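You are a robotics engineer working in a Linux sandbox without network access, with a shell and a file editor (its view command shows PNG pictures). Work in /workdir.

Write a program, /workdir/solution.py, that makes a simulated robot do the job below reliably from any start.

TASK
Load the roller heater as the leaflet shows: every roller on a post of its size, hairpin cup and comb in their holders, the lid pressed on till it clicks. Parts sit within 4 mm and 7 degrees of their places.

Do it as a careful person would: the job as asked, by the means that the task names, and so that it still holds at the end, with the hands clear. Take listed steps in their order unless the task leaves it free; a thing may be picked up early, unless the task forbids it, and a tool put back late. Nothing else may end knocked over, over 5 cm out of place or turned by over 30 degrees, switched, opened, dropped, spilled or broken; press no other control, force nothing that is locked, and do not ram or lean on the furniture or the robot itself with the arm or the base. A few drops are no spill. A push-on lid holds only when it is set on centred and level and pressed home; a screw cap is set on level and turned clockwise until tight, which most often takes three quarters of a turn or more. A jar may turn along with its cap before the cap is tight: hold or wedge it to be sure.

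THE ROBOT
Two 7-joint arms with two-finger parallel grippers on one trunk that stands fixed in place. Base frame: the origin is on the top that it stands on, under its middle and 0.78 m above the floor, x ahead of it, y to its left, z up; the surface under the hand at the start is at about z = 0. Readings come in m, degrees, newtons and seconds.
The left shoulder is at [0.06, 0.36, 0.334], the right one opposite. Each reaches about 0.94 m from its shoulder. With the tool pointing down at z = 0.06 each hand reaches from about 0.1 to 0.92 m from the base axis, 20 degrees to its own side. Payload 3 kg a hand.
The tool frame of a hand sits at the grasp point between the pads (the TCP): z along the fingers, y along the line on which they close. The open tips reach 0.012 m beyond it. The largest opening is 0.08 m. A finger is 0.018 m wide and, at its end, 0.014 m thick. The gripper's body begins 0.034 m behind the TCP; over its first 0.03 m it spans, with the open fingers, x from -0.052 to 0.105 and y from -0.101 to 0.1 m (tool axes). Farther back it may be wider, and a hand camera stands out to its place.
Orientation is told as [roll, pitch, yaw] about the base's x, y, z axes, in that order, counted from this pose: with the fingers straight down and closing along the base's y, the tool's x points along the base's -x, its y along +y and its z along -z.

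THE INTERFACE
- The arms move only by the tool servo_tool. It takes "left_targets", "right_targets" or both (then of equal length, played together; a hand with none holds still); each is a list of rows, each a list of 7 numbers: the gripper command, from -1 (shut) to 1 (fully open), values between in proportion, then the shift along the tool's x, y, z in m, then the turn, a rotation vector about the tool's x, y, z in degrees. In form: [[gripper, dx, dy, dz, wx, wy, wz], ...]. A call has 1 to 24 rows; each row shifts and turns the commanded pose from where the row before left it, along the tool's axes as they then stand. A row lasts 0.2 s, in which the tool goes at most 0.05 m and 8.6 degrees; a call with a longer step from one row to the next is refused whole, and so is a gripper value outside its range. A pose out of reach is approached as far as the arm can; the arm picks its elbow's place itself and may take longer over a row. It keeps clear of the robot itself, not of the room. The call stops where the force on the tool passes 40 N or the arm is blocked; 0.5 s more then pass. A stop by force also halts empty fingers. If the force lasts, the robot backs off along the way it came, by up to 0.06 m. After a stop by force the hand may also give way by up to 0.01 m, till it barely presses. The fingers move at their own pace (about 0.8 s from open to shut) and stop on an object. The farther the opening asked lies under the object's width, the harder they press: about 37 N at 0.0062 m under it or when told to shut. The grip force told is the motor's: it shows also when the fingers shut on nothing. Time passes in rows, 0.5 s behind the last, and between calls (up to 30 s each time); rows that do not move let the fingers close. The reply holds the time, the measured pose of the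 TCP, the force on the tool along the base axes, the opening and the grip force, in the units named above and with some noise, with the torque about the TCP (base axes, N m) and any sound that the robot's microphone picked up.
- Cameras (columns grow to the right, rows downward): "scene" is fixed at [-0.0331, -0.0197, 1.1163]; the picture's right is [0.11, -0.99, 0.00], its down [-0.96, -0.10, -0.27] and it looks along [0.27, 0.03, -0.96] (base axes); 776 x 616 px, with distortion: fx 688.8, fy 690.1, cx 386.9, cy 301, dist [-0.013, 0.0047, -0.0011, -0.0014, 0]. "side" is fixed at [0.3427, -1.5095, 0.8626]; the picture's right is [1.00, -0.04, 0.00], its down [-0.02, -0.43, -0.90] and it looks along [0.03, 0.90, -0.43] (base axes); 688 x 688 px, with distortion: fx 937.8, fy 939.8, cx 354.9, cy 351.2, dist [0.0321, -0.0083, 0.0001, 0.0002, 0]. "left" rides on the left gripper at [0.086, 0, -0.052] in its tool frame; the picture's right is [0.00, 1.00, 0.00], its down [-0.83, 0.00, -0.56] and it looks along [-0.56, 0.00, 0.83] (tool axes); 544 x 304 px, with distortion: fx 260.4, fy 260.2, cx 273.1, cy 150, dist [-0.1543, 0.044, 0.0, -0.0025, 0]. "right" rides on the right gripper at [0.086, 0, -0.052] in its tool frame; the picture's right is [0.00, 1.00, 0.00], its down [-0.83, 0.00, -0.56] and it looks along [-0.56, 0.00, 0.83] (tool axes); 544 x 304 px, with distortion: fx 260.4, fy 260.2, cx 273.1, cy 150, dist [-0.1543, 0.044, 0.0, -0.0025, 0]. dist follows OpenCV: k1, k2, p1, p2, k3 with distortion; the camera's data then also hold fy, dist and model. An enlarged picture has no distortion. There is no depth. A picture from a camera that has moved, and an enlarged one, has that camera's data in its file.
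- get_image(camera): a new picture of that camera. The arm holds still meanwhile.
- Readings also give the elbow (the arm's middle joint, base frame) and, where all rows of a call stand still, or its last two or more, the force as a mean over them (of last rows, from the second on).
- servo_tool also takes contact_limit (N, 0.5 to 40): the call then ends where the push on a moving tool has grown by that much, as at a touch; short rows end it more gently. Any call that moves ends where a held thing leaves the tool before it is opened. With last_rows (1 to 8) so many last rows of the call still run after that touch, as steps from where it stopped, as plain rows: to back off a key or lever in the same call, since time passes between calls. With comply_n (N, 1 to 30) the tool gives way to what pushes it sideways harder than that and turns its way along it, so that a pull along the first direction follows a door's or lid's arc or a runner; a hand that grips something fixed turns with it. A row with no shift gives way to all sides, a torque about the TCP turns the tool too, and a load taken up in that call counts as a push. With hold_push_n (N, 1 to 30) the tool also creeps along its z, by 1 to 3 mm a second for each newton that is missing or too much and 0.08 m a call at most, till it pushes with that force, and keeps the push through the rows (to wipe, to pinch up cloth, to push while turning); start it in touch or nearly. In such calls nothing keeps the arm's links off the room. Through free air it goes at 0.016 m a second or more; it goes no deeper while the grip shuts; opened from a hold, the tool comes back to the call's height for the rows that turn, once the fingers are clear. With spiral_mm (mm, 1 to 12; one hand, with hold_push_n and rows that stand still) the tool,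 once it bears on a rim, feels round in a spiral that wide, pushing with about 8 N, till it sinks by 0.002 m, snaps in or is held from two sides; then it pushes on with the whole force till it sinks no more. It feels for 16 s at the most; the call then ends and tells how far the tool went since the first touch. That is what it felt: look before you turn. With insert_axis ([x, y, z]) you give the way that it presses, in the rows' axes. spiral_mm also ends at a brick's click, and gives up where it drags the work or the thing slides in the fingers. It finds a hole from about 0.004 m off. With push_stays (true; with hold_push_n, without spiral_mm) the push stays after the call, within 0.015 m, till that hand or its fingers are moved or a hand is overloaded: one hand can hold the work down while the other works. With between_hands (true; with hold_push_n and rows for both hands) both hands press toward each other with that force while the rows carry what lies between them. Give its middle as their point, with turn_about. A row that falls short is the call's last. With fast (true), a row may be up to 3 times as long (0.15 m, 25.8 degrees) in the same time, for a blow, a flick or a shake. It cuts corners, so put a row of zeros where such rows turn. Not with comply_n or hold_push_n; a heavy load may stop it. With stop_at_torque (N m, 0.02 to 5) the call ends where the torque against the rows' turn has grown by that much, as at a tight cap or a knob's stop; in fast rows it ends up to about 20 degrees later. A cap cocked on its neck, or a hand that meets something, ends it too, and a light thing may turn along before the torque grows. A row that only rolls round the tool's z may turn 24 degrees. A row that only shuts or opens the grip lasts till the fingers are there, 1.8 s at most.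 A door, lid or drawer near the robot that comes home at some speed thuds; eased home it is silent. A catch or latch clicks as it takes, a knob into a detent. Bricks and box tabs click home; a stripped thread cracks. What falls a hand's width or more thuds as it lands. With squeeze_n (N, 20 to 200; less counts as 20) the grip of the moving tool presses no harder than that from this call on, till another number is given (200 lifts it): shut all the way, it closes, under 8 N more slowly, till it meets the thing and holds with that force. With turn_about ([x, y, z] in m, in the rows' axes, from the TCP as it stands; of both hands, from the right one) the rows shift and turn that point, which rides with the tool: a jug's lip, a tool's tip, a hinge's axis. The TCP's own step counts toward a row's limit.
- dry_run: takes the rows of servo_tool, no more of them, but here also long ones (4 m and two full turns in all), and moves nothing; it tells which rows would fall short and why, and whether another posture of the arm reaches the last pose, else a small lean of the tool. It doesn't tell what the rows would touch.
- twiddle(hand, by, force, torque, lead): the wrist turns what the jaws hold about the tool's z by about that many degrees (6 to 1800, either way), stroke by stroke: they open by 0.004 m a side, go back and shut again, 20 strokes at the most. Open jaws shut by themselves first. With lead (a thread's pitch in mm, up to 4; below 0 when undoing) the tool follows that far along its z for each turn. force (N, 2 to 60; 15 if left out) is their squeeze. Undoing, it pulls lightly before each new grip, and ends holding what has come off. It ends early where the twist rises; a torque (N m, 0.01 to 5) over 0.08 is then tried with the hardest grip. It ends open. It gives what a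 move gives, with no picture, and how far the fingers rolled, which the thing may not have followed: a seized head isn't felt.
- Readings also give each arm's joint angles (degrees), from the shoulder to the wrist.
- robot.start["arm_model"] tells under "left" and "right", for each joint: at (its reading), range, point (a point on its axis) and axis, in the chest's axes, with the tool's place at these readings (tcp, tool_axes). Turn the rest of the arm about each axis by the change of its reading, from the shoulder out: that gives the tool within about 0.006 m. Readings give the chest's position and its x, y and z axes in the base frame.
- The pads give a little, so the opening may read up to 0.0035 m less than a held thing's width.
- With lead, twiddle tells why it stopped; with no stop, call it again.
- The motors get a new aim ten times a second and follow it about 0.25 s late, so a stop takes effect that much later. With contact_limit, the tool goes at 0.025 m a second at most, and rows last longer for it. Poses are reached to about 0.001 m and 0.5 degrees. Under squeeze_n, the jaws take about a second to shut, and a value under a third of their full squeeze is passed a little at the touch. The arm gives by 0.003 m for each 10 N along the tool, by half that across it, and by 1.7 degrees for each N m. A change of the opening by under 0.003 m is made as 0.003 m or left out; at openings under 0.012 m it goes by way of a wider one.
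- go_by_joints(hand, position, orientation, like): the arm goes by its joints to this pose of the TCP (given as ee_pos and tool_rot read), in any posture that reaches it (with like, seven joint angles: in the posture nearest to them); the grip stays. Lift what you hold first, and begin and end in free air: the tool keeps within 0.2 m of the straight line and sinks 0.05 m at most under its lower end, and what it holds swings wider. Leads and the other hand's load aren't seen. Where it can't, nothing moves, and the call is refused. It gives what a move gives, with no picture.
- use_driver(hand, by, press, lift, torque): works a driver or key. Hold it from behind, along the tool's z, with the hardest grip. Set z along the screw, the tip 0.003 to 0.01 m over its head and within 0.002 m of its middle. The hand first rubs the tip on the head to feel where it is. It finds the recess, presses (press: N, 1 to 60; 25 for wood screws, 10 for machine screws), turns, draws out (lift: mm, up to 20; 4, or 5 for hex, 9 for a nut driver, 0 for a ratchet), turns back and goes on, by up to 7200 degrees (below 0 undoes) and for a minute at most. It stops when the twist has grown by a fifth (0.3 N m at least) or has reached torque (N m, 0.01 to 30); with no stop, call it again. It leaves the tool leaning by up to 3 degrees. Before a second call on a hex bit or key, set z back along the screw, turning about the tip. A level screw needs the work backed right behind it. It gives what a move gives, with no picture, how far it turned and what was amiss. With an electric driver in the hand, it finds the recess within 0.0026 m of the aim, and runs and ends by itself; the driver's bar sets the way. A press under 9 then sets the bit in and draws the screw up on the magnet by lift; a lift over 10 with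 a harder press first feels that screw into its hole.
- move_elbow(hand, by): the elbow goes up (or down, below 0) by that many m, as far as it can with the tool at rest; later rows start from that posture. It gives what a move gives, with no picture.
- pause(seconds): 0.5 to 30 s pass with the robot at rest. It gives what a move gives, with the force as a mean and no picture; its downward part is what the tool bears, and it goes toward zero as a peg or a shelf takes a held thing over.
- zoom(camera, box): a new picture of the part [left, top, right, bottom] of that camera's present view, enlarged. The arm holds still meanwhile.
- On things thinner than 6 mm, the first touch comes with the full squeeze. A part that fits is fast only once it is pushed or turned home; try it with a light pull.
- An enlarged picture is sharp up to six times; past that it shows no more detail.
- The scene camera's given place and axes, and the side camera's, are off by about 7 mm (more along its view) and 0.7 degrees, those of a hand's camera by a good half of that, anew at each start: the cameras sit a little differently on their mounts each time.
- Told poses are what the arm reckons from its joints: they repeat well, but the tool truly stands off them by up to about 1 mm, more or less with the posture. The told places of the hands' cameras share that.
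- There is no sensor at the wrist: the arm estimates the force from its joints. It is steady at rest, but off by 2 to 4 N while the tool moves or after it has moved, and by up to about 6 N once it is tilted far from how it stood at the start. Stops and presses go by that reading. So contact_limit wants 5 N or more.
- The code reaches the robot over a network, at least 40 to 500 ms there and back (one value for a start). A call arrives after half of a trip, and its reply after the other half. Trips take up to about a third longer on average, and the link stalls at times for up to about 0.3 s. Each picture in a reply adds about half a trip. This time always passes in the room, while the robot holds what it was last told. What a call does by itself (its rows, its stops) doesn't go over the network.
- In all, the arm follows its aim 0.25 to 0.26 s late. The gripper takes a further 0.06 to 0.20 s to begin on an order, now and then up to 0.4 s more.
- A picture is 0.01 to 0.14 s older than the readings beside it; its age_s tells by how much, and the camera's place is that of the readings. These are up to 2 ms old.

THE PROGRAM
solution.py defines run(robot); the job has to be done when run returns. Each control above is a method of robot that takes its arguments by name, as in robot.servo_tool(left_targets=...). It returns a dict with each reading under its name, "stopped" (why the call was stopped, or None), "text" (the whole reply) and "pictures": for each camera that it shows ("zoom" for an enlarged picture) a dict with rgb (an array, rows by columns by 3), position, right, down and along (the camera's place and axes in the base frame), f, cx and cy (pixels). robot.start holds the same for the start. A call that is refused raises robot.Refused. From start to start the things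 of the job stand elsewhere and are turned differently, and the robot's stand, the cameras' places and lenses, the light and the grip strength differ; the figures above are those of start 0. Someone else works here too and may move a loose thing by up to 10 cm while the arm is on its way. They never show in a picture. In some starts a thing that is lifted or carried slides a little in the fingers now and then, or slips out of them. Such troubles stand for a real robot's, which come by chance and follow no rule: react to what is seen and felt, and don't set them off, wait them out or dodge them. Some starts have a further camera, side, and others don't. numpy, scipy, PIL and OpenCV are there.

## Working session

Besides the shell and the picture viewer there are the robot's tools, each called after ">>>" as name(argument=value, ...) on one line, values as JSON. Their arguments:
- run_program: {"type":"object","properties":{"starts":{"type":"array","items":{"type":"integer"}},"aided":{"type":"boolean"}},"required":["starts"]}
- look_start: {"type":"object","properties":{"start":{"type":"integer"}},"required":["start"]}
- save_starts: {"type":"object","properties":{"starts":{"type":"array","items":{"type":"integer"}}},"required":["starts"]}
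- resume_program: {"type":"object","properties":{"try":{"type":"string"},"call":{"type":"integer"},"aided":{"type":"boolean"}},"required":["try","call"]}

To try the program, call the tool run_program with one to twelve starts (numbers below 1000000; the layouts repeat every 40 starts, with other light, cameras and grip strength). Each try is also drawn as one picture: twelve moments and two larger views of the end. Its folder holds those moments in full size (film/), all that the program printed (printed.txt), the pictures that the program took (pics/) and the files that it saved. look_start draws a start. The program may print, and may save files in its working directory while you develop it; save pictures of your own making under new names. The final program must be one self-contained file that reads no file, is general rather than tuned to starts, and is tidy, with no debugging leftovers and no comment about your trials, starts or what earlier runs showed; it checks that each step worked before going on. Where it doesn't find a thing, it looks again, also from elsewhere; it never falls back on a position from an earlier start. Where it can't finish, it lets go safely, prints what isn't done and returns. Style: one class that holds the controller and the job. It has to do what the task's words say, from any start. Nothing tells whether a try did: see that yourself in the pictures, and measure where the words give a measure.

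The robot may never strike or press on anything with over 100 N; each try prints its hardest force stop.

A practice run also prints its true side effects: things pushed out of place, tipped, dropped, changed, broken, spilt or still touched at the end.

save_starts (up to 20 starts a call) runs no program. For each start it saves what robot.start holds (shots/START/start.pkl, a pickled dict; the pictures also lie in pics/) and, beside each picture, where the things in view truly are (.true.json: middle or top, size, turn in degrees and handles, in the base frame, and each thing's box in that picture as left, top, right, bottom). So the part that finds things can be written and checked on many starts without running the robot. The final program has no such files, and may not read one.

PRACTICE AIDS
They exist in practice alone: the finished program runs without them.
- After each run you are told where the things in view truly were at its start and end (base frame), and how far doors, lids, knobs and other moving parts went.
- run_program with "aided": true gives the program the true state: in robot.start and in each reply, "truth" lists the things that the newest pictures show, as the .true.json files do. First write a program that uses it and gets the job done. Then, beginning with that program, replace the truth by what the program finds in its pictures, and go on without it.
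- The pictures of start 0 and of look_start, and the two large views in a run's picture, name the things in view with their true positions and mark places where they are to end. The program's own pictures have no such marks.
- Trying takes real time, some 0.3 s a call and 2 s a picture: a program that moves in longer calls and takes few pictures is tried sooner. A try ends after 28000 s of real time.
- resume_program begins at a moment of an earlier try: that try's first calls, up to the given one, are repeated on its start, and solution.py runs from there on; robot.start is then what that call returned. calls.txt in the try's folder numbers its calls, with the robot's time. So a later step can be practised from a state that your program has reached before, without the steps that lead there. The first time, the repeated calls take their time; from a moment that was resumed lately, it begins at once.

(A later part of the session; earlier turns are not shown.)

>>> run_program(starts=[236,237,238,239,223,231,233,247,248,254,243,250], aided=false)

```text
start 236: the program ran to its end; ended at 649 s after 410 calls; force stops 0; side effects: none; picture: runs/029_start236/film.png
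truly, at the start (base frame, m): roller heater middle [0.331, 0.001, 0.052], turned -92.0 degrees; large hair roller middle [0.235, -0.335, 0.04], turned -92.0 degrees; large hair roller middle [0.312, -0.193, 0.04], turned -92.0 degrees; large hair roller middle [0.381, -0.267, 0.04], turned -92.0 degrees; large hair roller middle [0.456, -0.198, 0.04], turned -92.0 degrees; medium hair roller middle [0.24, -0.191, 0.04], turned -92.0 degrees; medium hair roller middle [0.307, -0.337, 0.04], turned -92.0 degrees; medium hair roller middle [0.453, -0.27, 0.04], turned -92.0 degrees; small hair roller middle [0.271, -0.419, 0.04], turned 2.0 degrees; small hair roller middle [0.309, -0.265, 0.04], turned -92.0 degrees; small hair roller middle [0.384, -0.196, 0.04], turned -92.0 degrees; hairpin cup middle [0.379, -0.339, 0.032], turned -92.0 degrees; setting comb middle [0.256, 0.284, 0.029], turned -92.0 degrees; clear heater lid middle [0.402, 0.301, 0.062], turned -92.0 degrees; iron heat dial middle [0.495, -0.535, 0.085], turned to 0.0 degrees (shut 0.0, open 270.0); iron middle [0.48, -0.535, 0.082], turned 0.0 degrees
truly, at the end (base frame, m): roller heater middle [0.331, 0.001, 0.052], turned -92.0 degrees; large hair roller middle [0.403, -0.033, 0.081], turned 11.0 degrees; large hair roller middle [0.407, 0.091, 0.081], turned -34.0 degrees; large hair roller middle [0.404, 0.029, 0.081], turned -79.0 degrees; large hair roller middle [0.4, -0.095, 0.081], turned -94.0 degrees; medium hair roller middle [0.353, 0.093, 0.081], turned 40.0 degrees; medium hair roller middle [0.349, -0.021, 0.081], turned -4.0 degrees; medium hair roller middle [0.351, 0.036, 0.081], turned 40.0 degrees; small hair roller middle [0.298, -0.02, 0.081], turned 104.0 degrees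; small hair roller middle [0.3, 0.038, 0.081], turned -35.0 degrees; small hair roller middle [0.302, 0.094, 0.081], turned -78.0 degrees; hairpin cup middle [0.321, -0.086, 0.073], turned -94.0 degrees; setting comb middle [0.248, 0.05, 0.063], turned -92.0 degrees; clear heater lid middle [0.353, 0.0, 0.096], turned -92.0 degrees
truly, parts that move: iron heat dial turns from 0 (shut) to 270 (open) degrees: 0 at the start, 0 to 0 on the way, 0 at the end; middle table drawer slides from 0 (shut) to 340 (open) mm: 0 at the start, 0 to 0 on the way, 0 at the end
The heater is loaded and its lid has clicked.

start 237: the program ran to its end; ended at 867 s after 547 calls; force stops 0; side effects: none; picture: runs/029_start237/film.png
truly, at the start (base frame, m): roller heater middle [0.345, 0.09, 0.052], turned -90.0 degrees; large hair roller middle [0.26, -0.249, 0.04], turned -90.0 degrees; large hair roller middle [0.332, -0.105, 0.04], turned -90.0 degrees; large hair roller middle [0.404, -0.177, 0.04], turned -90.0 degrees; large hair roller middle [0.157, -0.148, 0.02], turned -87.0 degrees; medium hair roller middle [0.168, 0.072, 0.016], turned -94.0 degrees; medium hair roller middle [0.451, -0.333, 0.04], turned -90.0 degrees; medium hair roller middle [0.476, -0.177, 0.04], turned -90.0 degrees; small hair roller middle [0.293, -0.343, 0.04], turned 124.0 degrees; small hair roller middle [0.169, -0.053, 0.012], turned 84.0 degrees; small hair roller middle [0.404, -0.105, 0.04], turned -90.0 degrees; hairpin cup middle [0.404, -0.249, 0.032], turned -90.0 degrees; setting comb middle [0.26, 0.37, 0.029], turned -90.0 degrees; clear heater lid middle [0.405, 0.392, 0.062], turned -90.0 degrees; leaflet middle [0.66, 0.09, 0.133], turned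 -90.0 degrees; iron plug middle [0.847, -0.43, 0.15], turned -90.0 degrees
truly, at the end (base frame, m): roller heater middle [0.345, 0.09, 0.052], turned -90.0 degrees; large hair roller middle [0.418, 0.183, 0.081], turned -15.0 degrees; large hair roller middle [0.418, 0.059, 0.081], turned -58.0 degrees; large hair roller middle [0.418, 0.122, 0.081], turned -90.0 degrees; large hair roller middle [0.418, -0.003, 0.081], turned 134.0 degrees; medium hair roller middle [0.317, -0.161, 0.04], turned -123.0 degrees; medium hair roller middle [0.364, 0.126, 0.081], turned 135.0 degrees; medium hair roller middle [0.364, 0.183, 0.081], turned -59.0 degrees; small hair roller middle [0.293, -0.343, 0.04], turned 124.0 degrees; small hair roller middle [0.169, -0.053, 0.012], turned 84.0 degrees; small hair roller middle [0.404, -0.105, 0.04], turned -90.0 degrees; hairpin cup middle [0.404, -0.249, 0.032], turned -90.0 degrees; setting comb middle [0.26, 0.37, 0.029], turned -90.0 degrees; clear heater lid middle [0.405, 0.392, 0.062], turned -90.0 degrees; case lid middle [0.639, -0.8, 0.282], turned to 102.0 degrees (shut 0.0, open 102.0)
truly, parts that move: iron heat dial turns from 0 (shut) to 270 (open) degrees: 0 at the start, 0 to 0 on the way, 0 at the end; case lid turns from 0 (shut) to 102 (open) degrees: 102 at the start, 102 to 102 on the way, 102 at the end
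Setback: the large part is not as it was
Setback: the medium part slipped out of the right hand
Setback: the medium part slipped out of the right hand
Setback: the medium part is not as it was
  CAUGHT medium
  CAUGHT medium
  CAUGHT medium
  CAUGHT medium
  CAUGHT medium
  CAUGHT medium
  CAUGHT medium
  CAUGHT medium
  CAUGHT medium
  CAUGHT medium
  CAUGHT medium
  CAUGHT medium
  CAUGHT medium
Setback: the medium part does not go into its seat
  CAUGHT medium
  CAUGHT medium
  CAUGHT medium
  CAUGHT medium
  CAUGHT medium
  CAUGHT medium
  CAUGHT medium
  CAUGHT medium
  CAUGHT medium
  CAUGHT medium
  CAUGHT medium
  CAUGHT medium
  CAUGHT medium
Setback: the medium part does not go into its seat
  CAUGHT medium
  CAUGHT medium
  CAUGHT medium
  CAUGHT medium
  CAUGHT medium
  CAUGHT medium
  CAUGHT medium
  CAUGHT medium
  CAUGHT medium
  CAUGHT medium
  CAUGHT medium
  CAUGHT medium
  CAUGHT medium
Setback: the medium part does not go into its seat
  CAUGHT medium
  CAUGHT medium
  CAUGHT medium
  CAUGHT medium
  CAUGHT medium
  CAUGHT medium
  CAUGHT medium
  CAUGHT medium
  CAUGHT medium
  CAUGHT medium
  CAUGHT medium
  CAUGHT medium
  CAUGHT medium
Setback: the medium part does not go into its seat
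  CAUGHT medium
  CAUGHT medium
  CAUGHT medium
  CAUGHT medium
  CAUGHT medium
  CAUGHT medium
  CAUGHT medium
  CAUGHT medium
  CAUGHT medium
  CAUGHT medium
  CAUGHT medium
  CAUGHT medium
  CAUGHT medium
Setback: the medium part does not go into its seat
  CAUGHT medium
  CAUGHT medium
  CAUGHT medium
  CAUGHT medium
  CAUGHT medium
  CAUGHT medium
  CAUGHT medium
  CAUGHT medium
  CAUGHT medium
  CAUGHT medium
  CAUGHT medium
  CAUGHT medium
  CAUGHT medium
Setback: the medium part does not go into its seat
Not loaded: medium (1), small (3), cup (1), comb (1), lid (1)

start 238: the program ran to its end; ended at 733 s after 410 calls; force stops 0; side effects: none; picture: runs/029_start238/film.png
truly, at the start (base frame, m): roller heater middle [0.345, -0.01, 0.052], turned -90.0 degrees; large hair roller middle [0.26, -0.349, 0.04], turned -90.0 degrees; large hair roller middle [0.332, -0.205, 0.04], turned -90.0 degrees; large hair roller middle [0.404, -0.277, 0.04], turned -90.0 degrees; large hair roller middle [0.476, -0.205, 0.04], turned -90.0 degrees; medium hair roller middle [0.17, -0.226, 0.016], turned -85.0 degrees; medium hair roller middle [0.164, -0.07, 0.016], turned 89.0 degrees; medium hair roller middle [0.476, -0.277, 0.04], turned -90.0 degrees; small hair roller middle [0.327, -0.431, 0.04], turned 68.0 degrees; small hair roller middle [0.332, -0.277, 0.04], turned -90.0 degrees; small hair roller middle [0.445, -0.438, 0.04], turned 43.0 degrees; hairpin cup middle [0.404, -0.349, 0.032], turned -90.0 degrees; setting comb middle [0.26, 0.27, 0.029], turned -90.0 degrees; clear heater lid middle [0.405, 0.292, 0.062], turned -90.0 degrees; iron heat dial middle [0.495, -0.535, 0.085], turned to 0.0 degrees (shut 0.0,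 open 270.0); iron middle [0.48, -0.535, 0.082], turned 0.0 degrees
truly, at the end (base frame, m): roller heater middle [0.345, -0.01, 0.052], turned -90.0 degrees; large hair roller middle [0.417, 0.082, 0.081], turned 1.0 degrees; large hair roller middle [0.417, 0.02, 0.081], turned -60.0 degrees; large hair roller middle [0.418, -0.041, 0.081], turned -75.0 degrees; large hair roller middle [0.417, -0.104, 0.081], turned -106.0 degrees; medium hair roller middle [0.363, -0.032, 0.081], turned 26.0 degrees; medium hair roller middle [0.363, 0.025, 0.081], turned -32.0 degrees; medium hair roller middle [0.364, 0.083, 0.081], turned -60.0 degrees; small hair roller middle [0.312, 0.026, 0.081], turned -127.0 degrees; small hair roller middle [0.312, 0.083, 0.081], turned -31.0 degrees; small hair roller middle [0.311, -0.031, 0.081], turned 164.0 degrees; hairpin cup middle [0.337, -0.096, 0.073], turned -45.0 degrees; setting comb middle [0.259, 0.034, 0.063], turned -90.0 degrees; clear heater lid middle [0.367, -0.01, 0.096], turned -90.0 degrees
truly, parts that move: iron heat dial turns from 0 (shut) to 270 (open) degrees: 0 at the start, 0 to 0 on the way, 0 at the end
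The heater is loaded and its lid has clicked.

start 239: the program ran to its end; ended at 656 s after 375 calls; force stops 0; side effects: none; picture: runs/029_start239/film.png
truly, at the start (base frame, m): roller heater middle [0.345, 0.09, 0.052], turned -90.0 degrees; large hair roller middle [0.26, -0.249, 0.04], turned -90.0 degrees; large hair roller middle [0.332, -0.105, 0.04], turned -90.0 degrees; large hair roller middle [0.404, -0.177, 0.04], turned -90.0 degrees; large hair roller middle [0.476, -0.105, 0.04], turned -90.0 degrees; medium hair roller middle [0.26, -0.105, 0.04], turned -90.0 degrees; medium hair roller middle [0.411, -0.343, 0.04], turned -128.0 degrees; medium hair roller middle [0.476, -0.177, 0.04], turned -90.0 degrees; small hair roller middle [0.26, -0.177, 0.04], turned -90.0 degrees; small hair roller middle [0.196, -0.018, 0.031], turned -32.0 degrees; small hair roller middle [0.198, 0.152, 0.031], turned -24.0 degrees; hairpin cup middle [0.404, -0.249, 0.032], turned -90.0 degrees; setting comb middle [0.26, 0.37, 0.029], turned -90.0 degrees; clear heater lid middle [0.405, 0.392, 0.062], turned -90.0 degrees; leaflet middle [0.66, 0.09, 0.133], turned -90.0 degrees; iron plug middle [0.847, -0.43, 0.15], turned -90.0 degrees
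truly, at the end (base frame, m): roller heater middle [0.345, 0.09, 0.052], turned -90.0 degrees; large hair roller middle [0.417, 0.121, 0.081], turned -60.0 degrees; large hair roller middle [0.417, 0.183, 0.081], turned -90.0 degrees; large hair roller middle [0.418, 0.059, 0.081], turned -14.0 degrees; large hair roller middle [0.418, -0.003, 0.081], turned -90.0 degrees; medium hair roller middle [0.362, 0.182, 0.081], turned 15.0 degrees; medium hair roller middle [0.363, 0.126, 0.081], turned 97.0 degrees; medium hair roller middle [0.363, 0.069, 0.081], turned 45.0 degrees; small hair roller middle [0.312, 0.068, 0.081], turned -15.0 degrees; small hair roller middle [0.313, 0.127, 0.081], turned -18.0 degrees; small hair roller middle [0.312, 0.183, 0.081], turned -143.0 degrees; hairpin cup middle [0.337, 0.004, 0.073], turned -45.0 degrees; setting comb middle [0.259, 0.136, 0.063], turned -90.0 degrees; clear heater lid middle [0.367, 0.09, 0.096], turned 90.0 degrees; case lid middle [0.639, -0.8, 0.282], turned to 102.0 degrees (shut 0.0, open 102.0)
truly, parts that move: iron heat dial turns from 0 (shut) to 270 (open) degrees: 0 at the start, 0 to 0 on the way, 0 at the end; case lid turns from 0 (shut) to 102 (open) degrees: 102 at the start, 102 to 102 on the way, 102 at the end
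The heater is loaded and its lid has clicked.

start 223: the program ran to its end; ended at 723 s after 407 calls; force stops 0; side effects: none; picture: runs/029_start223/film.png
truly, at the start (base frame, m): roller heater middle [0.291, 0.0, 0.052], turned -89.0 degrees; large hair roller middle [0.211, -0.34, 0.04], turned -89.0 degrees; large hair roller middle [0.281, -0.195, 0.04], turned -89.0 degrees; large hair roller middle [0.354, -0.266, 0.04], turned -89.0 degrees; large hair roller middle [0.425, -0.193, 0.04], turned -89.0 degrees; medium hair roller middle [0.209, -0.196, 0.04], turned -89.0 degrees; medium hair roller middle [0.283, -0.339, 0.04], turned -89.0 degrees; medium hair roller middle [0.426, -0.265, 0.04], turned -89.0 degrees; small hair roller middle [0.21, -0.268, 0.04], turned -89.0 degrees; small hair roller middle [0.282, -0.267, 0.04], turned -89.0 degrees; small hair roller middle [0.353, -0.194, 0.04], turned -89.0 degrees; hairpin cup middle [0.355, -0.338, 0.032], turned -89.0 degrees; setting comb middle [0.202, 0.279, 0.029], turned -89.0 degrees; clear heater lid middle [0.346, 0.303, 0.062], turned -89.0 degrees; leaflet middle [0.66, -0.01, 0.133], turned -90.0 degrees; iron heat dial middle [0.495, -0.535, 0.085], turned to 0.0 degrees (shut 0.0, open 270.0)
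truly, at the end (base frame, m): roller heater middle [0.291, 0.0, 0.052], turned -89.0 degrees; large hair roller middle [0.363, 0.094, 0.081], turned 1.0 degrees; large hair roller middle [0.363, 0.032, 0.081], turned -88.0 degrees; large hair roller middle [0.364, -0.031, 0.081], turned -73.0 degrees; large hair roller middle [0.365, -0.092, 0.081], turned -44.0 degrees; medium hair roller middle [0.309, 0.036, 0.081], turned -14.0 degrees; medium hair roller middle [0.309, 0.093, 0.081], turned -14.0 degrees; medium hair roller middle [0.31, -0.021, 0.081], turned 46.0 degrees; small hair roller middle [0.258, 0.036, 0.081], turned -14.0 degrees; small hair roller middle [0.257, 0.093, 0.081], turned 16.0 degrees; small hair roller middle [0.258, -0.021, 0.081], turned -58.0 degrees; hairpin cup middle [0.286, -0.086, 0.073], turned -119.0 degrees; setting comb middle [0.205, 0.043, 0.063], turned -89.0 degrees; clear heater lid middle [0.313, 0.0, 0.096], turned -89.0 degrees
truly, parts that move: iron heat dial turns from 0 (shut) to 270 (open) degrees: 0 at the start, 0 to 0 on the way, 0 at the end
Setback: the large part is not as it was
The heater is loaded and its lid has clicked.

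start 231: the program ran to its end; ended at 657 s after 407 calls; force stops 0; side effects: none; picture: runs/029_start231/film.png
truly, at the start (base frame, m): roller heater middle [0.353, 0.097, 0.052], turned -90.0 degrees; large hair roller middle [0.267, -0.242, 0.04], turned -90.0 degrees; large hair roller middle [0.339, -0.098, 0.04], turned -90.0 degrees; large hair roller middle [0.411, -0.17, 0.04], turned -90.0 degrees; large hair roller middle [0.483, -0.098, 0.04], turned -90.0 degrees; medium hair roller middle [0.267, -0.098, 0.04], turned -90.0 degrees; medium hair roller middle [0.186, -0.286, 0.016], turned -87.0 degrees; medium hair roller middle [0.483, -0.17, 0.04], turned -90.0 degrees; small hair roller middle [0.165, -0.102, 0.031], turned 72.0 degrees; small hair roller middle [0.339, -0.17, 0.04], turned -90.0 degrees; small hair roller middle [0.352, -0.329, 0.04], turned 88.0 degrees; hairpin cup middle [0.411, -0.242, 0.032], turned -90.0 degrees; setting comb middle [0.268, 0.377, 0.029], turned -90.0 degrees; clear heater lid middle [0.413, 0.399, 0.062], turned -90.0 degrees; iron heat dial middle [0.495, -0.435, 0.085], turned to 0.0 degrees (shut 0.0, open 270.0); leaflet middle [0.66, 0.09, 0.133], turned -90.0 degrees
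truly, at the end (base frame, m): roller heater middle [0.353, 0.097, 0.052], turned -90.0 degrees; large hair roller middle [0.424, 0.191, 0.081], turned -30.0 degrees; large hair roller middle [0.425, 0.004, 0.081], turned -113.0 degrees; large hair roller middle [0.424, 0.129, 0.081], turned -74.0 degrees; large hair roller middle [0.425, 0.066, 0.081], turned -89.0 degrees; medium hair roller middle [0.37, 0.191, 0.081], turned -15.0 degrees; medium hair roller middle [0.371, 0.077, 0.081], turned 179.0 degrees; medium hair roller middle [0.371, 0.134, 0.081], turned 45.0 degrees; small hair roller middle [0.321, 0.133, 0.081], turned 148.0 degrees; small hair roller middle [0.319, 0.077, 0.081], turned -45.0 degrees; small hair roller middle [0.319, 0.191, 0.081], turned 148.0 degrees; hairpin cup middle [0.346, 0.011, 0.073], turned -45.0 degrees; setting comb middle [0.267, 0.141, 0.063], turned -90.0 degrees; clear heater lid middle [0.375, 0.097, 0.096], turned 90.0 degrees; case lid middle [0.639, -0.8, 0.282], turned to 102.0 degrees (shut 0.0, open 102.0)
truly, parts that move: iron heat dial turns from 0 (shut) to 270 (open) degrees: 0 at the start, 0 to 0 on the way, 0 at the end; case lid turns from 0 (shut) to 102 (open) degrees: 102 at the start, 102 to 102 on the way, 102 at the end
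Setback: the large part is not as it was
The heater is loaded and its lid has clicked.

start 233: the program ran to its end; ended at 848 s after 454 calls; force stops 0; side effects: none; picture: runs/029_start233/film.png
truly, at the start (base frame, m): roller heater middle [0.345, 0.09, 0.052], turned -90.0 degrees; large hair roller middle [0.26, -0.249, 0.04], turned -90.0 degrees; large hair roller middle [0.332, -0.105, 0.04], turned -90.0 degrees; large hair roller middle [0.404, -0.177, 0.04], turned -90.0 degrees; large hair roller middle [0.476, -0.105, 0.04], turned -90.0 degrees; medium hair roller middle [0.229, -0.344, 0.04], turned -39.0 degrees; medium hair roller middle [0.163, -0.261, 0.016], turned 83.0 degrees; medium hair roller middle [0.476, -0.177, 0.04], turned -90.0 degrees; small hair roller middle [0.174, -0.038, 0.012], turned -92.0 degrees; small hair roller middle [0.296, -0.346, 0.04], turned -97.0 degrees; small hair roller middle [0.404, -0.105, 0.04], turned -90.0 degrees; hairpin cup middle [0.404, -0.249, 0.032], turned -90.0 degrees; setting comb middle [0.26, 0.37, 0.029], turned -90.0 degrees; clear heater lid middle [0.405, 0.392, 0.062], turned -90.0 degrees; leaflet middle [0.66, 0.09, 0.133], turned -90.0 degrees; iron heat dial middle [0.495, -0.435, 0.085], turned to 0.0 degrees (shut 0.0, open 270.0)
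truly, at the end (base frame, m): roller heater middle [0.345, 0.09, 0.052], turned -90.0 degrees; large hair roller middle [0.417, 0.058, 0.081], turned -90.0 degrees; large hair roller middle [0.418, 0.12, 0.081], turned -105.0 degrees; large hair roller middle [0.417, -0.004, 0.081], turned -74.0 degrees; large hair roller middle [0.418, 0.182, 0.081], turned -91.0 degrees; medium hair roller middle [0.364, 0.183, 0.081], turned -20.0 degrees; medium hair roller middle [0.364, 0.069, 0.081], turned -147.0 degrees; medium hair roller middle [0.364, 0.126, 0.081], turned 45.0 degrees; small hair roller middle [0.312, 0.069, 0.081], turned -76.0 degrees; small hair roller middle [0.313, 0.126, 0.081], turned -22.0 degrees; small hair roller middle [0.313, 0.183, 0.081], turned -89.0 degrees; hairpin cup middle [0.337, 0.003, 0.073], turned -45.0 degrees; setting comb middle [0.26, 0.136, 0.063], turned -90.0 degrees; clear heater lid middle [0.367, 0.09, 0.096], turned -90.0 degrees; case lid middle [0.639, -0.8, 0.282], turned to 102.0 degrees (shut 0.0, open 102.0)
truly, parts that move: iron heat dial turns from 0 (shut) to 270 (open) degrees: 0 at the start, 0 to 0 on the way, 0 at the end; case lid turns from 0 (shut) to 102 (open) degrees: 102 at the start, 102 to 102 on the way, 102 at the end; left hasp turns from 0 (shut) to 100 (open) degrees: 100 at the start, 100 to 100 on the way, 100 at the end
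Setback: the large part is not as it was
Setback: the medium part slipped out of the left hand
The heater is loaded and its lid has clicked.

start 247: the program ran to its end; ended at 676 s after 391 calls; force stops 0; side effects: none; picture: runs/029_start247/film.png
truly, at the start (base frame, m): roller heater middle [0.345, 0.09, 0.052], turned -90.0 degrees; large hair roller middle [0.26, -0.249, 0.04], turned -90.0 degrees; large hair roller middle [0.332, -0.105, 0.04], turned -90.0 degrees; large hair roller middle [0.404, -0.177, 0.04], turned -90.0 degrees; large hair roller middle [0.476, -0.105, 0.04], turned -90.0 degrees; medium hair roller middle [0.26, -0.105, 0.04], turned -90.0 degrees; medium hair roller middle [0.172, -0.159, 0.016], turned 80.0 degrees; medium hair roller middle [0.476, -0.177, 0.04], turned -90.0 degrees; small hair roller middle [0.26, -0.177, 0.04], turned -90.0 degrees; small hair roller middle [0.195, -0.298, 0.031], turned 8.0 degrees; small hair roller middle [0.404, -0.105, 0.04], turned -90.0 degrees; hairpin cup middle [0.404, -0.249, 0.032], turned -90.0 degrees; setting comb middle [0.26, 0.37, 0.029], turned -90.0 degrees; clear heater lid middle [0.405, 0.392, 0.062], turned -90.0 degrees; leaflet middle [0.66, 0.09, 0.133], turned -90.0 degrees; iron plug middle [0.847, -0.43, 0.15], turned -90.0 degrees
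truly, at the end (base frame, m): roller heater middle [0.345, 0.09, 0.052], turned -90.0 degrees; large hair roller middle [0.418, 0.059, 0.081], turned -45.0 degrees; large hair roller middle [0.418, 0.183, 0.081], turned -75.0 degrees; large hair roller middle [0.418, 0.121, 0.081], turned -74.0 degrees; large hair roller middle [0.418, -0.003, 0.081], turned -106.0 degrees; medium hair roller middle [0.364, 0.126, 0.081], turned -30.0 degrees; medium hair roller middle [0.363, 0.07, 0.081], turned 52.0 degrees; medium hair roller middle [0.364, 0.183, 0.081], turned -75.0 degrees; small hair roller middle [0.313, 0.127, 0.081], turned -15.0 degrees; small hair roller middle [0.313, 0.069, 0.081], turned -80.0 degrees; small hair roller middle [0.313, 0.183, 0.081], turned -74.0 degrees; hairpin cup middle [0.339, 0.004, 0.073], turned -45.0 degrees; setting comb middle [0.26, 0.136, 0.063], turned -90.0 degrees; clear heater lid middle [0.367, 0.09, 0.096], turned 90.0 degrees; case lid middle [0.639, -0.8, 0.282], turned to 102.0 degrees (shut 0.0, open 102.0)
truly, parts that move: iron heat dial turns from 0 (shut) to 270 (open) degrees: 0 at the start, 0 to 0 on the way, 0 at the end; case lid turns from 0 (shut) to 102 (open) degrees: 102 at the start, 102 to 102 on the way, 102 at the end; middle table drawer slides from 0 (shut) to 340 (open) mm: 0 at the start, 0 to 0 on the way, 0 at the end; left hasp turns from 0 (shut) to 100 (open) degrees: 100 at the start, 100 to 100 on the way, 100 at the end
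The heater is loaded and its lid has clicked.

start 248: the program ran to its end; ended at 682 s after 411 calls; force stops 0; side effects: none; picture: runs/029_start248/film.png
truly, at the start (base frame, m): roller heater middle [0.352, 0.099, 0.052], turned -90.0 degrees; large hair roller middle [0.268, -0.24, 0.04], turned -90.0 degrees; large hair roller middle [0.339, -0.096, 0.04], turned -90.0 degrees; large hair roller middle [0.412, -0.168, 0.04], turned -90.0 degrees; large hair roller middle [0.483, -0.095, 0.04], turned -90.0 degrees; medium hair roller middle [0.195, -0.026, 0.031], turned -61.0 degrees; medium hair roller middle [0.256, -0.337, 0.04], turned -142.0 degrees; medium hair roller middle [0.484, -0.167, 0.04], turned -90.0 degrees; small hair roller middle [0.187, -0.243, 0.012], turned 90.0 degrees; small hair roller middle [0.398, -0.321, 0.04], turned -92.0 degrees; small hair roller middle [0.411, -0.096, 0.04], turned -90.0 degrees; hairpin cup middle [0.412, -0.24, 0.032], turned -90.0 degrees; setting comb middle [0.266, 0.379, 0.029], turned -90.0 degrees; clear heater lid middle [0.411, 0.401, 0.062], turned -90.0 degrees; leaflet middle [0.66, 0.09, 0.133], turned -90.0 degrees; iron heat dial middle [0.495, -0.435, 0.085], turned to 0.0 degrees (shut 0.0, open 270.0)
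truly, at the end (base frame, m): roller heater middle [0.352, 0.099, 0.052], turned -90.0 degrees; large hair roller middle [0.424, 0.193, 0.081], turned -30.0 degrees; large hair roller middle [0.425, 0.131, 0.081], turned -90.0 degrees; large hair roller middle [0.424, 0.068, 0.081], turned -75.0 degrees; large hair roller middle [0.425, 0.007, 0.081], turned -90.0 degrees; medium hair roller middle [0.37, 0.192, 0.081], turned -31.0 degrees; medium hair roller middle [0.37, 0.136, 0.081], turned -142.0 degrees; medium hair roller middle [0.371, 0.078, 0.081], turned 45.0 degrees; small hair roller middle [0.319, 0.078, 0.081], turned -135.0 degrees; small hair roller middle [0.318, 0.136, 0.081], turned -47.0 degrees; small hair roller middle [0.319, 0.192, 0.081], turned 16.0 degrees; hairpin cup middle [0.344, 0.013, 0.073], turned -45.0 degrees; setting comb middle [0.266, 0.144, 0.063], turned 90.0 degrees; clear heater lid middle [0.374, 0.099, 0.096], turned 90.0 degrees; case lid middle [0.639, -0.8, 0.282], turned to 102.0 degrees (shut 0.0, open 102.0)
truly, parts that move: iron heat dial turns from 0 (shut) to 270 (open) degrees: 0 at the start, 0 to 0 on the way, 0 at the end; case lid turns from 0 (shut) to 102 (open) degrees: 102 at the start, 102 to 102 on the way, 102 at the end
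Setback: no room for the fingers at the comb part
The heater is loaded and its lid has clicked.

start 254: the program ran to its end; ended at 394 s after 238 calls; force stops 0; side effects: none; picture: runs/029_start254/film.png
truly, at the start (base frame, m): roller heater middle [0.322, 0.05, 0.052], turned -93.0 degrees; large hair roller middle [0.219, -0.284, 0.04], turned -93.0 degrees; large hair roller middle [0.298, -0.144, 0.04], turned -93.0 degrees; large hair roller middle [0.366, -0.22, 0.04], turned -93.0 degrees; large hair roller middle [0.442, -0.152, 0.04], turned -93.0 degrees; medium hair roller middle [0.203, -0.377, 0.04], turned 151.0 degrees; medium hair roller middle [0.28, -0.375, 0.04], turned 91.0 degrees; medium hair roller middle [0.438, -0.224, 0.04], turned -93.0 degrees; small hair roller middle [0.223, -0.212, 0.04], turned -93.0 degrees; small hair roller middle [0.294, -0.216, 0.04], turned -93.0 degrees; small hair roller middle [0.37, -0.148, 0.04], turned -93.0 degrees; hairpin cup middle [0.362, -0.292, 0.032], turned -93.0 degrees; setting comb middle [0.252, 0.334, 0.029], turned -93.0 degrees; clear heater lid middle [0.398, 0.348, 0.062], turned -93.0 degrees; leaflet middle [0.66, 0.04, 0.133], turned -90.0 degrees; iron heat dial middle [0.495, -0.485, 0.085], turned to 0.0 degrees (shut 0.0, open 270.0)
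truly, at the end (base frame, m): roller heater middle [0.322, 0.05, 0.052], turned -93.0 degrees; large hair roller middle [0.389, -0.047, 0.081], turned -49.0 degrees; large hair roller middle [0.399, 0.139, 0.081], turned -21.0 degrees; large hair roller middle [0.396, 0.076, 0.081], turned -96.0 degrees; large hair roller middle [0.393, 0.014, 0.081], turned -36.0 degrees; medium hair roller middle [0.203, -0.377, 0.04], turned 151.0 degrees; medium hair roller middle [0.341, 0.085, 0.081], turned -108.0 degrees; medium hair roller middle [0.345, 0.142, 0.081], turned -66.0 degrees; small hair roller middle [0.223, -0.212, 0.04], turned -93.0 degrees; small hair roller middle [0.294, -0.216, 0.04], turned -93.0 degrees; small hair roller middle [0.37, -0.148, 0.04], turned -93.0 degrees; hairpin cup middle [0.362, -0.292, 0.032], turned -93.0 degrees; setting comb middle [0.252, 0.334, 0.029], turned -93.0 degrees; clear heater lid middle [0.398, 0.348, 0.062], turned -93.0 degrees; case lid middle [0.639, -0.85, 0.282], turned to 102.0 degrees (shut 0.0, open 102.0)
truly, parts that move: iron heat dial turns from 0 (shut) to 270 (open) degrees: 0 at the start, 0 to 0 on the way, 0 at the end; case lid turns from 0 (shut) to 102 (open) degrees: 102 at the start, 102 to 102 on the way, 102 at the end
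Setback: the large part is not as it was
Setback: something near the medium part has been moved
Setback: no way to take the medium part
Setback: no way to take the medium part
Setback: no way to take the medium part
Setback: no way to take the medium part
Setback: no way to take the medium part
Setback: no way to take the medium part
Setback: no way to take the medium part
Setback: no way to take the medium part
Not loaded: medium (1), small (3), cup (1), comb (1), lid (1)

start 243: the program ran to its end; ended at 676 s after 417 calls; force stops 0; side effects: none; picture: runs/029_start243/film.png
truly, at the start (base frame, m): roller heater middle [0.342, 0.095, 0.052], turned -90.0 degrees; large hair roller middle [0.257, -0.244, 0.04], turned -90.0 degrees; large hair roller middle [0.329, -0.1, 0.04], turned -90.0 degrees; large hair roller middle [0.401, -0.172, 0.04], turned -90.0 degrees; large hair roller middle [0.473, -0.1, 0.04], turned -90.0 degrees; medium hair roller middle [0.172, -0.051, 0.016], turned 92.0 degrees; medium hair roller middle [0.229, -0.335, 0.04], turned 160.0 degrees; medium hair roller middle [0.473, -0.172, 0.04], turned -90.0 degrees; small hair roller middle [0.321, -0.342, 0.04], turned 57.0 degrees; small hair roller middle [0.176, -0.253, 0.012], turned -88.0 degrees; small hair roller middle [0.401, -0.1, 0.04], turned -90.0 degrees; hairpin cup middle [0.401, -0.244, 0.032], turned -90.0 degrees; setting comb middle [0.257, 0.375, 0.029], turned -90.0 degrees; clear heater lid middle [0.402, 0.397, 0.062], turned -90.0 degrees; leaflet middle [0.66, 0.09, 0.133], turned -90.0 degrees; iron heat dial middle [0.495, -0.435, 0.085], turned to 0.0 degrees (shut 0.0, open 270.0)
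truly, at the end (base frame, m): roller heater middle [0.342, 0.095, 0.052], turned -90.0 degrees; large hair roller middle [0.414, 0.065, 0.081], turned -30.0 degrees; large hair roller middle [0.414, 0.127, 0.081], turned -90.0 degrees; large hair roller middle [0.415, 0.003, 0.081], turned -75.0 degrees; large hair roller middle [0.414, 0.189, 0.081], turned -105.0 degrees; medium hair roller middle [0.36, 0.132, 0.081], turned -64.0 degrees; medium hair roller middle [0.36, 0.075, 0.081], turned -109.0 degrees; medium hair roller middle [0.359, 0.188, 0.081], turned -60.0 degrees; small hair roller middle [0.309, 0.131, 0.081], turned 117.0 degrees; small hair roller middle [0.308, 0.074, 0.081], turned 0.0 degrees; small hair roller middle [0.308, 0.188, 0.081], turned -74.0 degrees; hairpin cup middle [0.334, 0.009, 0.073], turned -45.0 degrees; setting comb middle [0.256, 0.139, 0.063], turned -90.0 degrees; clear heater lid middle [0.364, 0.095, 0.096], turned 90.0 degrees; case lid middle [0.639, -0.8, 0.282], turned to 102.0 degrees (shut 0.0, open 102.0)
truly, parts that move: iron heat dial turns from 0 (shut) to 270 (open) degrees: 0 at the start, 0 to 0 on the way, 0 at the end; case lid turns from 0 (shut) to 102 (open) degrees: 102 at the start, 102 to 102 on the way, 102 at the end
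The heater is loaded and its lid has clicked.

start 250: the program ran to its end; ended at 703 s after 425 calls; force stops 0; side effects: none; picture: runs/029_start250/film.png
truly, at the start (base frame, m): roller heater middle [0.345, 0.09, 0.052], turned -90.0 degrees; large hair roller middle [0.26, -0.249, 0.04], turned -90.0 degrees; large hair roller middle [0.168, -0.19, 0.02], turned 100.0 degrees; large hair roller middle [0.404, -0.177, 0.04], turned -90.0 degrees; large hair roller middle [0.476, -0.105, 0.04], turned -90.0 degrees; medium hair roller middle [0.26, -0.105, 0.04], turned -90.0 degrees; medium hair roller middle [0.168, -0.268, 0.016], turned 79.0 degrees; medium hair roller middle [0.476, -0.177, 0.04], turned -90.0 degrees; small hair roller middle [0.26, -0.177, 0.04], turned -90.0 degrees; small hair roller middle [0.196, 0.034, 0.031], turned -109.0 degrees; small hair roller middle [0.404, -0.105, 0.04], turned -90.0 degrees; hairpin cup middle [0.404, -0.249, 0.032], turned -90.0 degrees; setting comb middle [0.26, 0.37, 0.029], turned -90.0 degrees; clear heater lid middle [0.405, 0.392, 0.062], turned -90.0 degrees; iron heat dial middle [0.495, -0.435, 0.085], turned to 0.0 degrees (shut 0.0, open 270.0); leaflet middle [0.66, 0.09, 0.133], turned -90.0 degrees
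truly, at the end (base frame, m): roller heater middle [0.345, 0.09, 0.052], turned -90.0 degrees; large hair roller middle [0.418, 0.183, 0.081], turned -60.0 degrees; large hair roller middle [0.418, -0.003, 0.081], turned -35.0 degrees; large hair roller middle [0.418, 0.12, 0.081], turned -75.0 degrees; large hair roller middle [0.418, 0.06, 0.081], turned -90.0 degrees; medium hair roller middle [0.363, 0.184, 0.081], turned -15.0 degrees; medium hair roller middle [0.363, 0.07, 0.081], turned 117.0 degrees; medium hair roller middle [0.364, 0.126, 0.081], turned 45.0 degrees; small hair roller middle [0.311, 0.126, 0.081], turned -15.0 degrees; small hair roller middle [0.312, 0.182, 0.081], turned 146.0 degrees; small hair roller middle [0.312, 0.069, 0.081], turned -89.0 degrees; hairpin cup middle [0.337, 0.004, 0.073], turned -45.0 degrees; setting comb middle [0.259, 0.136, 0.063], turned -90.0 degrees; clear heater lid middle [0.367, 0.09, 0.096], turned 90.0 degrees; case lid middle [0.639, -0.8, 0.282], turned to 102.0 degrees (shut 0.0, open 102.0)
truly, parts that move: iron heat dial turns from 0 (shut) to 270 (open) degrees: 0 at the start, 0 to 0 on the way, 0 at the end; case lid turns from 0 (shut) to 102 (open) degrees: 102 at the start, 102 to 102 on the way, 102 at the end
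Setback: no room for the fingers at the medium part
The heater is loaded and its lid has clicked.
```

```bash
cd /workdir; grep -vE "^  #" runs/029_start237/log.txt | grep -v "CAUGHT" | sed -n '/lying/,$p' | cut -c1-200 | head -120
```

```text
TAKE large [ 0.1569 -0.1469  0.02  ] lying left 4.4 0.0157 
  SNAP 47 left take large
  SIGHT large moved [-0.1  0.2 -0. ] err  [1. 1.]
  SNAP 48 left take large
  SIGHT large moved [-0.4 -0.3  0. ] err  [0.99 1.  ]
MEET
  SNAP 49 right meet
  SNAP 50 left meet
  LOAD large slid [0. 0. 0.] 0.0 err  [0.87 1.  ]
SEAT right 3 0 2.1 0.0121
  SNAP 51 right seat large
  LOAD large slid [0. 0. 0.] 0.0 err  [0.92 1.  ]
SURVEY shots 52 55 missing {} seated 4
TAKE medium [ 0.4763 -0.1762  0.0402]  right 0.8 0.0467 
  SNAP 56 right take medium
  SIGHT medium moved [-0.1 -0.9  0.8] err  [0.9 1. ]
  SNAP 57 right take medium
  SIGHT medium moved [-0. -0. -0.] err  [0.98 1.  ]
Setback: the medium part slipped out of the right hand
SURVEY shots 58 61 missing {} seated 4
TAKE medium [ 0.4758 -0.1774  0.0409]  left 0.9 0.0171 
  SNAP 62 left take medium
  SIGHT medium moved [-0.1 -0.1 -0.1] err  [0.91 1.  ]
  SNAP 63 left take medium
  SIGHT medium moved [ 0.3 -0.3 -0.2] err  [0.98 1.  ]
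SEAT left 0 0 1.0 0.011
  SNAP 64 left seat medium
  LOAD medium slid [0. 0. 0.] 0.0 err  [0.82 1.  ]
SURVEY shots 65 68 missing {} seated 5
TAKE medium [ 0.4513 -0.3319  0.0404]  right 1.8 0.0167 
  SNAP 69 right take medium
  SIGHT medium moved [-0.  -0.9  0.8] err  [0.95 1.  ]
  SNAP 70 right take medium
  SIGHT medium moved [ 0.   0.  -0.5] err  [0.95 1.  ]
SEAT right 1 0 1.7 0.0108
  SNAP 71 right seat medium
  LOAD medium slid [0. 0. 0.] 0.0 err  [0.95 1.  ]
SURVEY shots 72 75 missing {} seated 6
  SNAP 76 right inspect
TAKE medium [0.1726 0.0722 0.016 ] lying right 5.4 0.0086 
  SNAP 77 right take medium
  SIGHT medium moved [-0.8  0.2 -0. ] err  [0.75 1.  ]
  SNAP 78 right take medium
  SIGHT medium moved [-2.3  0.3  0. ] err  [1. 1.]
Setback: the medium part slipped out of the right hand
  GONE medium [0.1695 0.0726 0.016 ] None 0.27667816794858724 err 
SURVEY shots 79 82 missing {} seated 6
  SNAP 83 left inspect
TAKE medium [0.1879 0.0615 0.016 ] lying right 7.8 0.0125 
  SNAP 84 right take medium
Setback: the medium part is not as it was
SURVEY shots 85 88 missing {} seated 6
TAKE medium [0.1901 0.0618 0.016 ] lying left 5.8 0.0117 
  SNAP 89 left take medium
  SIGHT medium moved [ 0.7 -1.2  0. ] err  [0.72 1.  ]
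  SNAP 90 left take medium
  SIGHT medium moved [ 1.  -0.2  0. ] err  [0.76 1.  ]
MEET
  SNAP 91 right meet
  SNAP 92 left meet
  LOAD medium slid [ 0.5  0.  -6.7] 7.9 err  [0.57 1.  ]
SEAT right 2 0 2.1 0.0112
  SNAP 93 right seat medium
  LOAD medium slid [0. 0. 0.] 0.0 err  [0.51 1.  ]
Setback: the medium part does not go into its seat
SEAT right 2 0 2.3 0.0112
  SNAP 94 right seat medium
  LOAD medium slid [0. 0. 0.] 0.0 err  [0.25 1.  ]
Setback: the medium part does not go into its seat
SEAT right 2 0 2.7 0.0082
  SNAP 95 right seat medium
  LOAD medium slid [0. 0. 0.] 0.0 err  [0.23 1.  ]
Setback: the medium part does not go into its seat
SEAT right 2 0 3.4 0.0078
  SNAP 96 right seat medium
  LOAD medium slid [-1.1  0.  -2.1] 4.4 err  [0.54 1.  ]
Setback: the medium part does not go into its seat
SEAT right 2 0 2.7 0.0107
  SNAP 97 right seat medium
  LOAD medium slid [-1.2  0.  -0.5] 0.2 err  [0.58 0.93]
Setback: the medium part does not go into its seat
SEAT right 2 0 2.9 0.0083
  SNAP 98 right seat medium
  LOAD medium slid [-0.8 -0.  -0.5] 1.1 err  [0.59 0.89]
Setback: the medium part does not go into its seat
SETDOWN
Not loaded: medium (1), small (3), cup (1), comb (1), lid (1)
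```

```bash
cd /workdir && grep -vE "^  #" runs/029_start254/log.txt | cut -c1-200 | tail -70; cat tmp/h5.py; cat tmp/o0.txt | cut -c1-220 | head -80
```

```text
  SNAP 27 left take large
Setback: the large part is not as it was
  GONE large [ 0.2187 -0.2843  0.0407] None 0.0 err 
SURVEY shots 28 31 missing {} seated 1
TAKE large [ 0.3666 -0.2197  0.0401]  left 1.2 0.0169 
  SNAP 32 left take large
  SIGHT large moved [-0.6 -0.7  0.4] err  [0.9 1. ]
  SNAP 33 left take large
  SIGHT large moved [ 0.2 -0.1  0.2] err  [0.96 1.  ]
SEAT left 1 0 1.0 0.0118
  SNAP 34 left seat large
  LOAD large slid [0. 0. 0.] 0.0 err  [1.   0.79]
SURVEY shots 35 38 missing {} seated 2
TAKE large [ 0.442  -0.1516  0.0405]  right 1.5 0.0144 
  SNAP 39 right take large
  SIGHT large moved [-0.2  0.2 -0.2] err  [0.85 1.  ]
  SNAP 40 right take large
  SIGHT large moved [ 0.3 -0.2  0.2] err  [0.96 1.  ]
SEAT right 2 0 1.7 0.0119
  SNAP 41 right seat large
  LOAD large slid [0. 0. 0.] 0.0 err  [0.95 0.91]
SURVEY shots 42 45 missing {} seated 3
TAKE large [ 0.2869 -0.3212  0.0403]  left 3.3 0.0192 
  SNAP 46 left take large
  SIGHT large moved [-0.7 -1.   0.6] err  [0.95 1.  ]
  SNAP 47 left take large
  SIGHT large moved [ 0.2 -0.1  0.1] err  [0.96 1.  ]
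SEAT left 3 0 2.1 0.0118
  SNAP 48 left seat large
  LOAD large slid [0. 0. 0.] 0.0 err  [1.   0.83]
SURVEY shots 49 52 missing {} seated 4
TAKE medium [ 0.438  -0.2233  0.0406]  right 0.9 0.0471 
  SNAP 53 right take medium
  SIGHT medium moved [ 0.  -0.2 -0.5] err  [0.89 1.  ]
  SNAP 54 right take medium
  SIGHT medium moved [0.2 0.1 0.4] err  [0.98 1.  ]
SEAT right 0 0 1.1 0.0109
  SNAP 55 right seat medium
  LOAD medium slid [0. 0. 0.] 0.0 err  [0.93 0.91]
SURVEY shots 56 59 missing {} seated 5
TAKE medium [ 0.2806 -0.3745  0.039 ]  left 4.3 0.0151 
  SNAP 60 left take medium
  GONE medium [ 0.2054 -0.3848  0.0273] None 0.29620395465315363 err 
Setback: something near the medium part has been moved
SURVEY shots 61 64 missing {} seated 5
TAKE medium [ 0.2805 -0.3743  0.0394]  left 5.2 0.0106 
  SNAP 65 left take medium
  SIGHT medium moved [-1.1 -0.2  0.1] err  [0.94 1.  ]
  SNAP 66 left take medium
  SIGHT medium moved [ 0.1 -0.4  0.9] err  [1. 1.]
SEAT left 1 0 1.2 0.0109
  SNAP 67 left seat medium
  LOAD medium slid [0. 0. 0.] 0.0 err  [0.92 0.84]
SURVEY shots 68 71 missing {} seated 6
Setback: no way to take the medium part
SURVEY shots 72 75 missing {} seated 6
Setback: no way to take the medium part
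SURVEY shots 76 79 missing {} seated 6
Setback: no way to take the medium part
SURVEY shots 80 83 missing {} seated 6
Setback: no way to take the medium part
SURVEY shots 84 87 missing {} seated 6
Setback: no way to take the medium part
SURVEY shots 88 91 missing {} seated 6
Setback: no way to take the medium part
SURVEY shots 92 95 missing {} seated 6
Setback: no way to take the medium part
SURVEY shots 96 99 missing {} seated 6
Setback: no way to take the medium part
Not loaded: medium (1), small (3), cup (1), comb (1), lid (1)
exec(open('tmp/v.py').read())
def load(run,i,n=4):
    R=loader(int(run.split('start')[1])); S=pickle.load(open(f'runs/{run}/shots.pkl','rb')); sh=S[i]
    R.mounts=sh['mounts']; R.whites=sh['whites']; R.heater,R.mat,R.things=sh['heater'],sh['mat'],[SimpleNamespace(**t) for t in sh['things']]
    return R,[at(R,x) for x in S[i:i+n]]
def crop(R,V,p,items=(),k=2,h=170):
    v=min(V,key=lambda v:norm(pixels(v,p)-np.array(v.rgb.shape[1::-1])/2)); im=np.pad(draw(v,items,k,R),((400,400),(400,400),(0,0))); c=(pixels(v,p)*k).astype(int)+400
    return im[c[1]-h:c[1]+h,c[0]-h:c[0]+h]
def sheet(out,n):
    while len(out)%n: out.append(out[0]*0)
    cv2.imwrite('tmp/m0.png',np.vstack([np.hstack(out[i:i+n]) for i in range(0,len(out),n)]))
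if __name__=='__main__':
    out=[]
    for i in (21,46,60,90,113,133,140):
        R,V=load('019_start40',i); out.append(crop(R,V,np.array([.33,-.11,.03]),k=1))
    R,V=load('019_start50',104); t=[t for t in R.things if t.kind=='cup'][0]; out.append(crop(R,V,t.frame[:3,3],[(t,t.frame)],3))
    sheet(out,4)
The heater is loaded and its lid has clicked.
0 seated 13 t 34   small [ 0.174 -0.24 ] LY  l c8.5 gap 12 room 18 lean 0 off [-0.004  0.     0.019] | SETDOWN [ 0.274 -0.229  0.025] 
  comb [0.252 0.38 ]   l c8.8 gap 21 room 45 lean 60 off [0.    0.035 0.017] 
The heater is loaded and its lid has clicked.
1 seated 13 t 121   large [ 0.191 -0.385]   r c9.8 gap 11 room 28 lean 48 | seat lift 0 r c6.5 gap 12 room 37 lean 48 
  large [ 0.167 -0.256] LY  l c9.5 gap 7 room 23 lean 9 off [-0.001  0.     0.019] | SETDOWN [ 0.465 -0.22   0.033] 
  large [ 0.465 -0.22 ] LY  r c8.0 gap 8 room 68 lean 9 off [-0.001  0.     0.019] | SETDOWN [ 0.465 -0.38   0.033] 
The heater is loaded and its lid has clicked.
2 seated 13 t 253 
The heater is loaded and its lid has clicked.
3 seated 13 t 173   small [ 0.176 -0.253] LY  l c9.6 gap 13 room 26 lean 18 off [-0.006  0.     0.   ] | SETDOWN [ 0.267 -0.235  0.025] 
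  comb [0.257 0.375]   r c8.1 gap 7 room 7 lean 8 off [0.005 0.    0.017] | seat lift 0.003 r c2.9 gap 6 room 61 lean 0 
The heater is loaded and its lid has clicked.
4 seated 13 t 133   comb [0.198 0.328]   r c14.7 gap 7 room 21 lean 37 off [ 0.005 -0.052  0.017] | seat lift 0.003 r c8.2 gap 7 room 1 lean 36 
The heater is loaded and its lid has clicked.
5 seated 13 t 149   comb [0.26 0.42]   l c8.6 gap 20 room 64 lean 60 off [0.    0.035 0.017] 
The heater is loaded and its lid has clicked.
6 seated 13 t 123 
The heater is loaded and its lid has clicked.
7 seated 13 t 103 
The heater is loaded and its lid has clicked.
8 seated 13 t 85 
The heater is loaded and its lid has clicked.
9 seated 13 t 83   small [ 0.163 -0.271] LY  l c8.6 gap 6 room 35 lean 45 off [-0.006  0.    -0.019] 
The heater is loaded and its lid has clicked.
10 seated 13 t 71   medium [ 0.168 -0.268] LY  l c10.2 gap 4 room 21 lean 27 off [-0.006  0.    -0.019] 
The heater is loaded and its lid has clicked.
11 seated 13 t 82   medium [0.173 0.242] LY  r c10.7 gap 6 room 26 lean 9 off [-0.006  0.     0.019] | SETDOWN [ 0.45  -0.09   0.029] 
  comb [0.26 0.42]   l c8.6 gap 20 room 64 lean 60 off [0.    0.035 0.017] 
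The heater is loaded and its lid has clicked.
12 seated 13 t 81 
The heater is loaded and its lid has clicked.
13 seated 13 t 64   comb [0.257 0.379]   r c8.3 gap 6 room 7 lean 8 off [0.005 0.    0.017] | seat lift 0.003 r c2.9 gap 6 room 62 lean 0 
The heater is loaded and its lid has clicked.
14 seated 13 t 43   medium [ 0.203 -0.377]   l c8.6 gap 17 room 6 lean 24 | seat lift 0 l c5.5 gap 7 room 60 lean 24 
The heater is loaded and its lid has clicked.
15 seated 13 t 55 
The heater is loaded and its lid has clicked.
16 seated 13 t 51 
The heater is loaded and its lid has clicked.
17 seated 13 t 33 
The heater is loaded and its lid has clicked.
18 seated 13 t 37   small [ 0.179 -0.258] LY  l c9.9 gap 6 room 30 lean 9 off [-0.004  0.     0.019] | SETDOWN [ 0.27  -0.24   0.025] 
The heater is loaded and its lid has clicked.
19 seated 13 t 41 
The heater is loaded and its lid has clicked.
20 seated 13 t 30 
The heater is loaded and its lid has clicked.
21 seated 13 t 38   small [ 0.192 -0.392]   l c9.4 gap 17 room 23 lean 36 | seat lift 0.012 l c11.7 gap 3 room 69 lean 36 
  comb [0.21 0.32]   r c11.6 gap 21 room 29 lean 36 off [ 0.    -0.052  0.017] | seat lift 0.003 r c7.4 gap 7 room 3 lean 36 
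Setback: the right hand ended 70 mm from its goal (unreachable)
The heater is loaded and its lid has clicked.
22 seated 13 t 52   large [ 0.111 -0.222] LY  l c12.3 gap 5 room 29 lean 18 off [-0.007  0.     0.   ] | SETDOWN [ 0.415 -0.31   0.033] 
  comb [0.21 0.32]   r c11.6 gap 21 room 29 lean 36 off [ 0.    -0.052  0.017] | seat lift 0.003 r c7.4 gap 7 room 3 lean 36 
The heater is loaded and its lid has clicked.
23 seated 13 t 34 
The heater is loaded and its lid has clicked.
24 seated 13 t 36   small [ 0.196 -0.367]   l c8.4 gap 28 room 2 lean 24 | seat lift 0 l c6.3 gap 10 room 86 lean 24 
  small [ 0.178 -0.277] LY  r c10.1 gap 5 room 51 lean 45 off [-0.006  0.     0.019] | seat lift 0.012 r c11.3 gap 6 room 49 lean 45 
The heater is loaded and its lid has clicked.
25 seated 13 t 27 
The heater is loaded and its lid has clicked.
26 seated 13 t 37   medium [ 0.166 -0.229] LY  l c10.0 gap 5 room 40 lean 18 off [-0.001  0.     0.019] | SETDOWN [ 0.285 -0.26   0.029] 
  small [ 0.196 -0.347]   l c8.7 gap 8 room 9 lean 24 | seat lift 0 l c6.2 gap 10 room 86 lean 24 
  small [ 0.197 -0.4  ]   l c9.8 gap 17 room 19 lean 36 | seat lift 0.012 l c10.6 gap 5 room 59 lean 36 
The heater is loaded and its lid has clicked.
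27 seated 13 t 41   small [ 0.175 -0.284] LY  r c9.7 gap 6 room 46 lean 45 off [-0.006  0.     0.019] | seat lift 0 r c11.4 gap 3 room 57 lean 45 
The heater is loaded and its lid has clicked.
28 seated 13 t 40   small [ 0.173 -0.017] LY  r c7.5 gap 12 room 45 lean 0 off [-0.004  0.     0.019] | SETDOWN [ 0.3   -0.11   0.025] 
  comb [0.26 0.42]   l c8.6 gap 20 room 64 lean 60 off [0.    0.035 0.017] 
The heater is loaded and its lid has clicked.
29 seated 13 t 25 
The heater is loaded and its lid has clicked.
30 seated 13 t 35   medium [ 0.167 -0.259] LY  l c9.2 gap 11 room 19 lean 27 off [-0.001  0.     0.019] | SETDOWN [ 0.285 -0.26   0.029] 
The heater is loaded and its lid has clicked.
31 seated 13 t 34   medium [ 0.186 -0.286] LY  l c9.2 gap 12 room 22 lean 18 off [-0.001  0.     0.   ] | SETDOWN [ 0.278 -0.253  0.029] 
Setback: the right hand ended 70 mm from its goal (unreachable)
Setback: the left hand ended 70 mm from its goal (unreachable)
The heater is loaded and its lid has clicked.
32 seated 13 t 41   small [0.179 0.005] LY  l c10.5 gap 6 room 0 lean 9 off [-0.004  0.     0.019] | SETDOWN [ 0.27  -0.16   0.025] 
```

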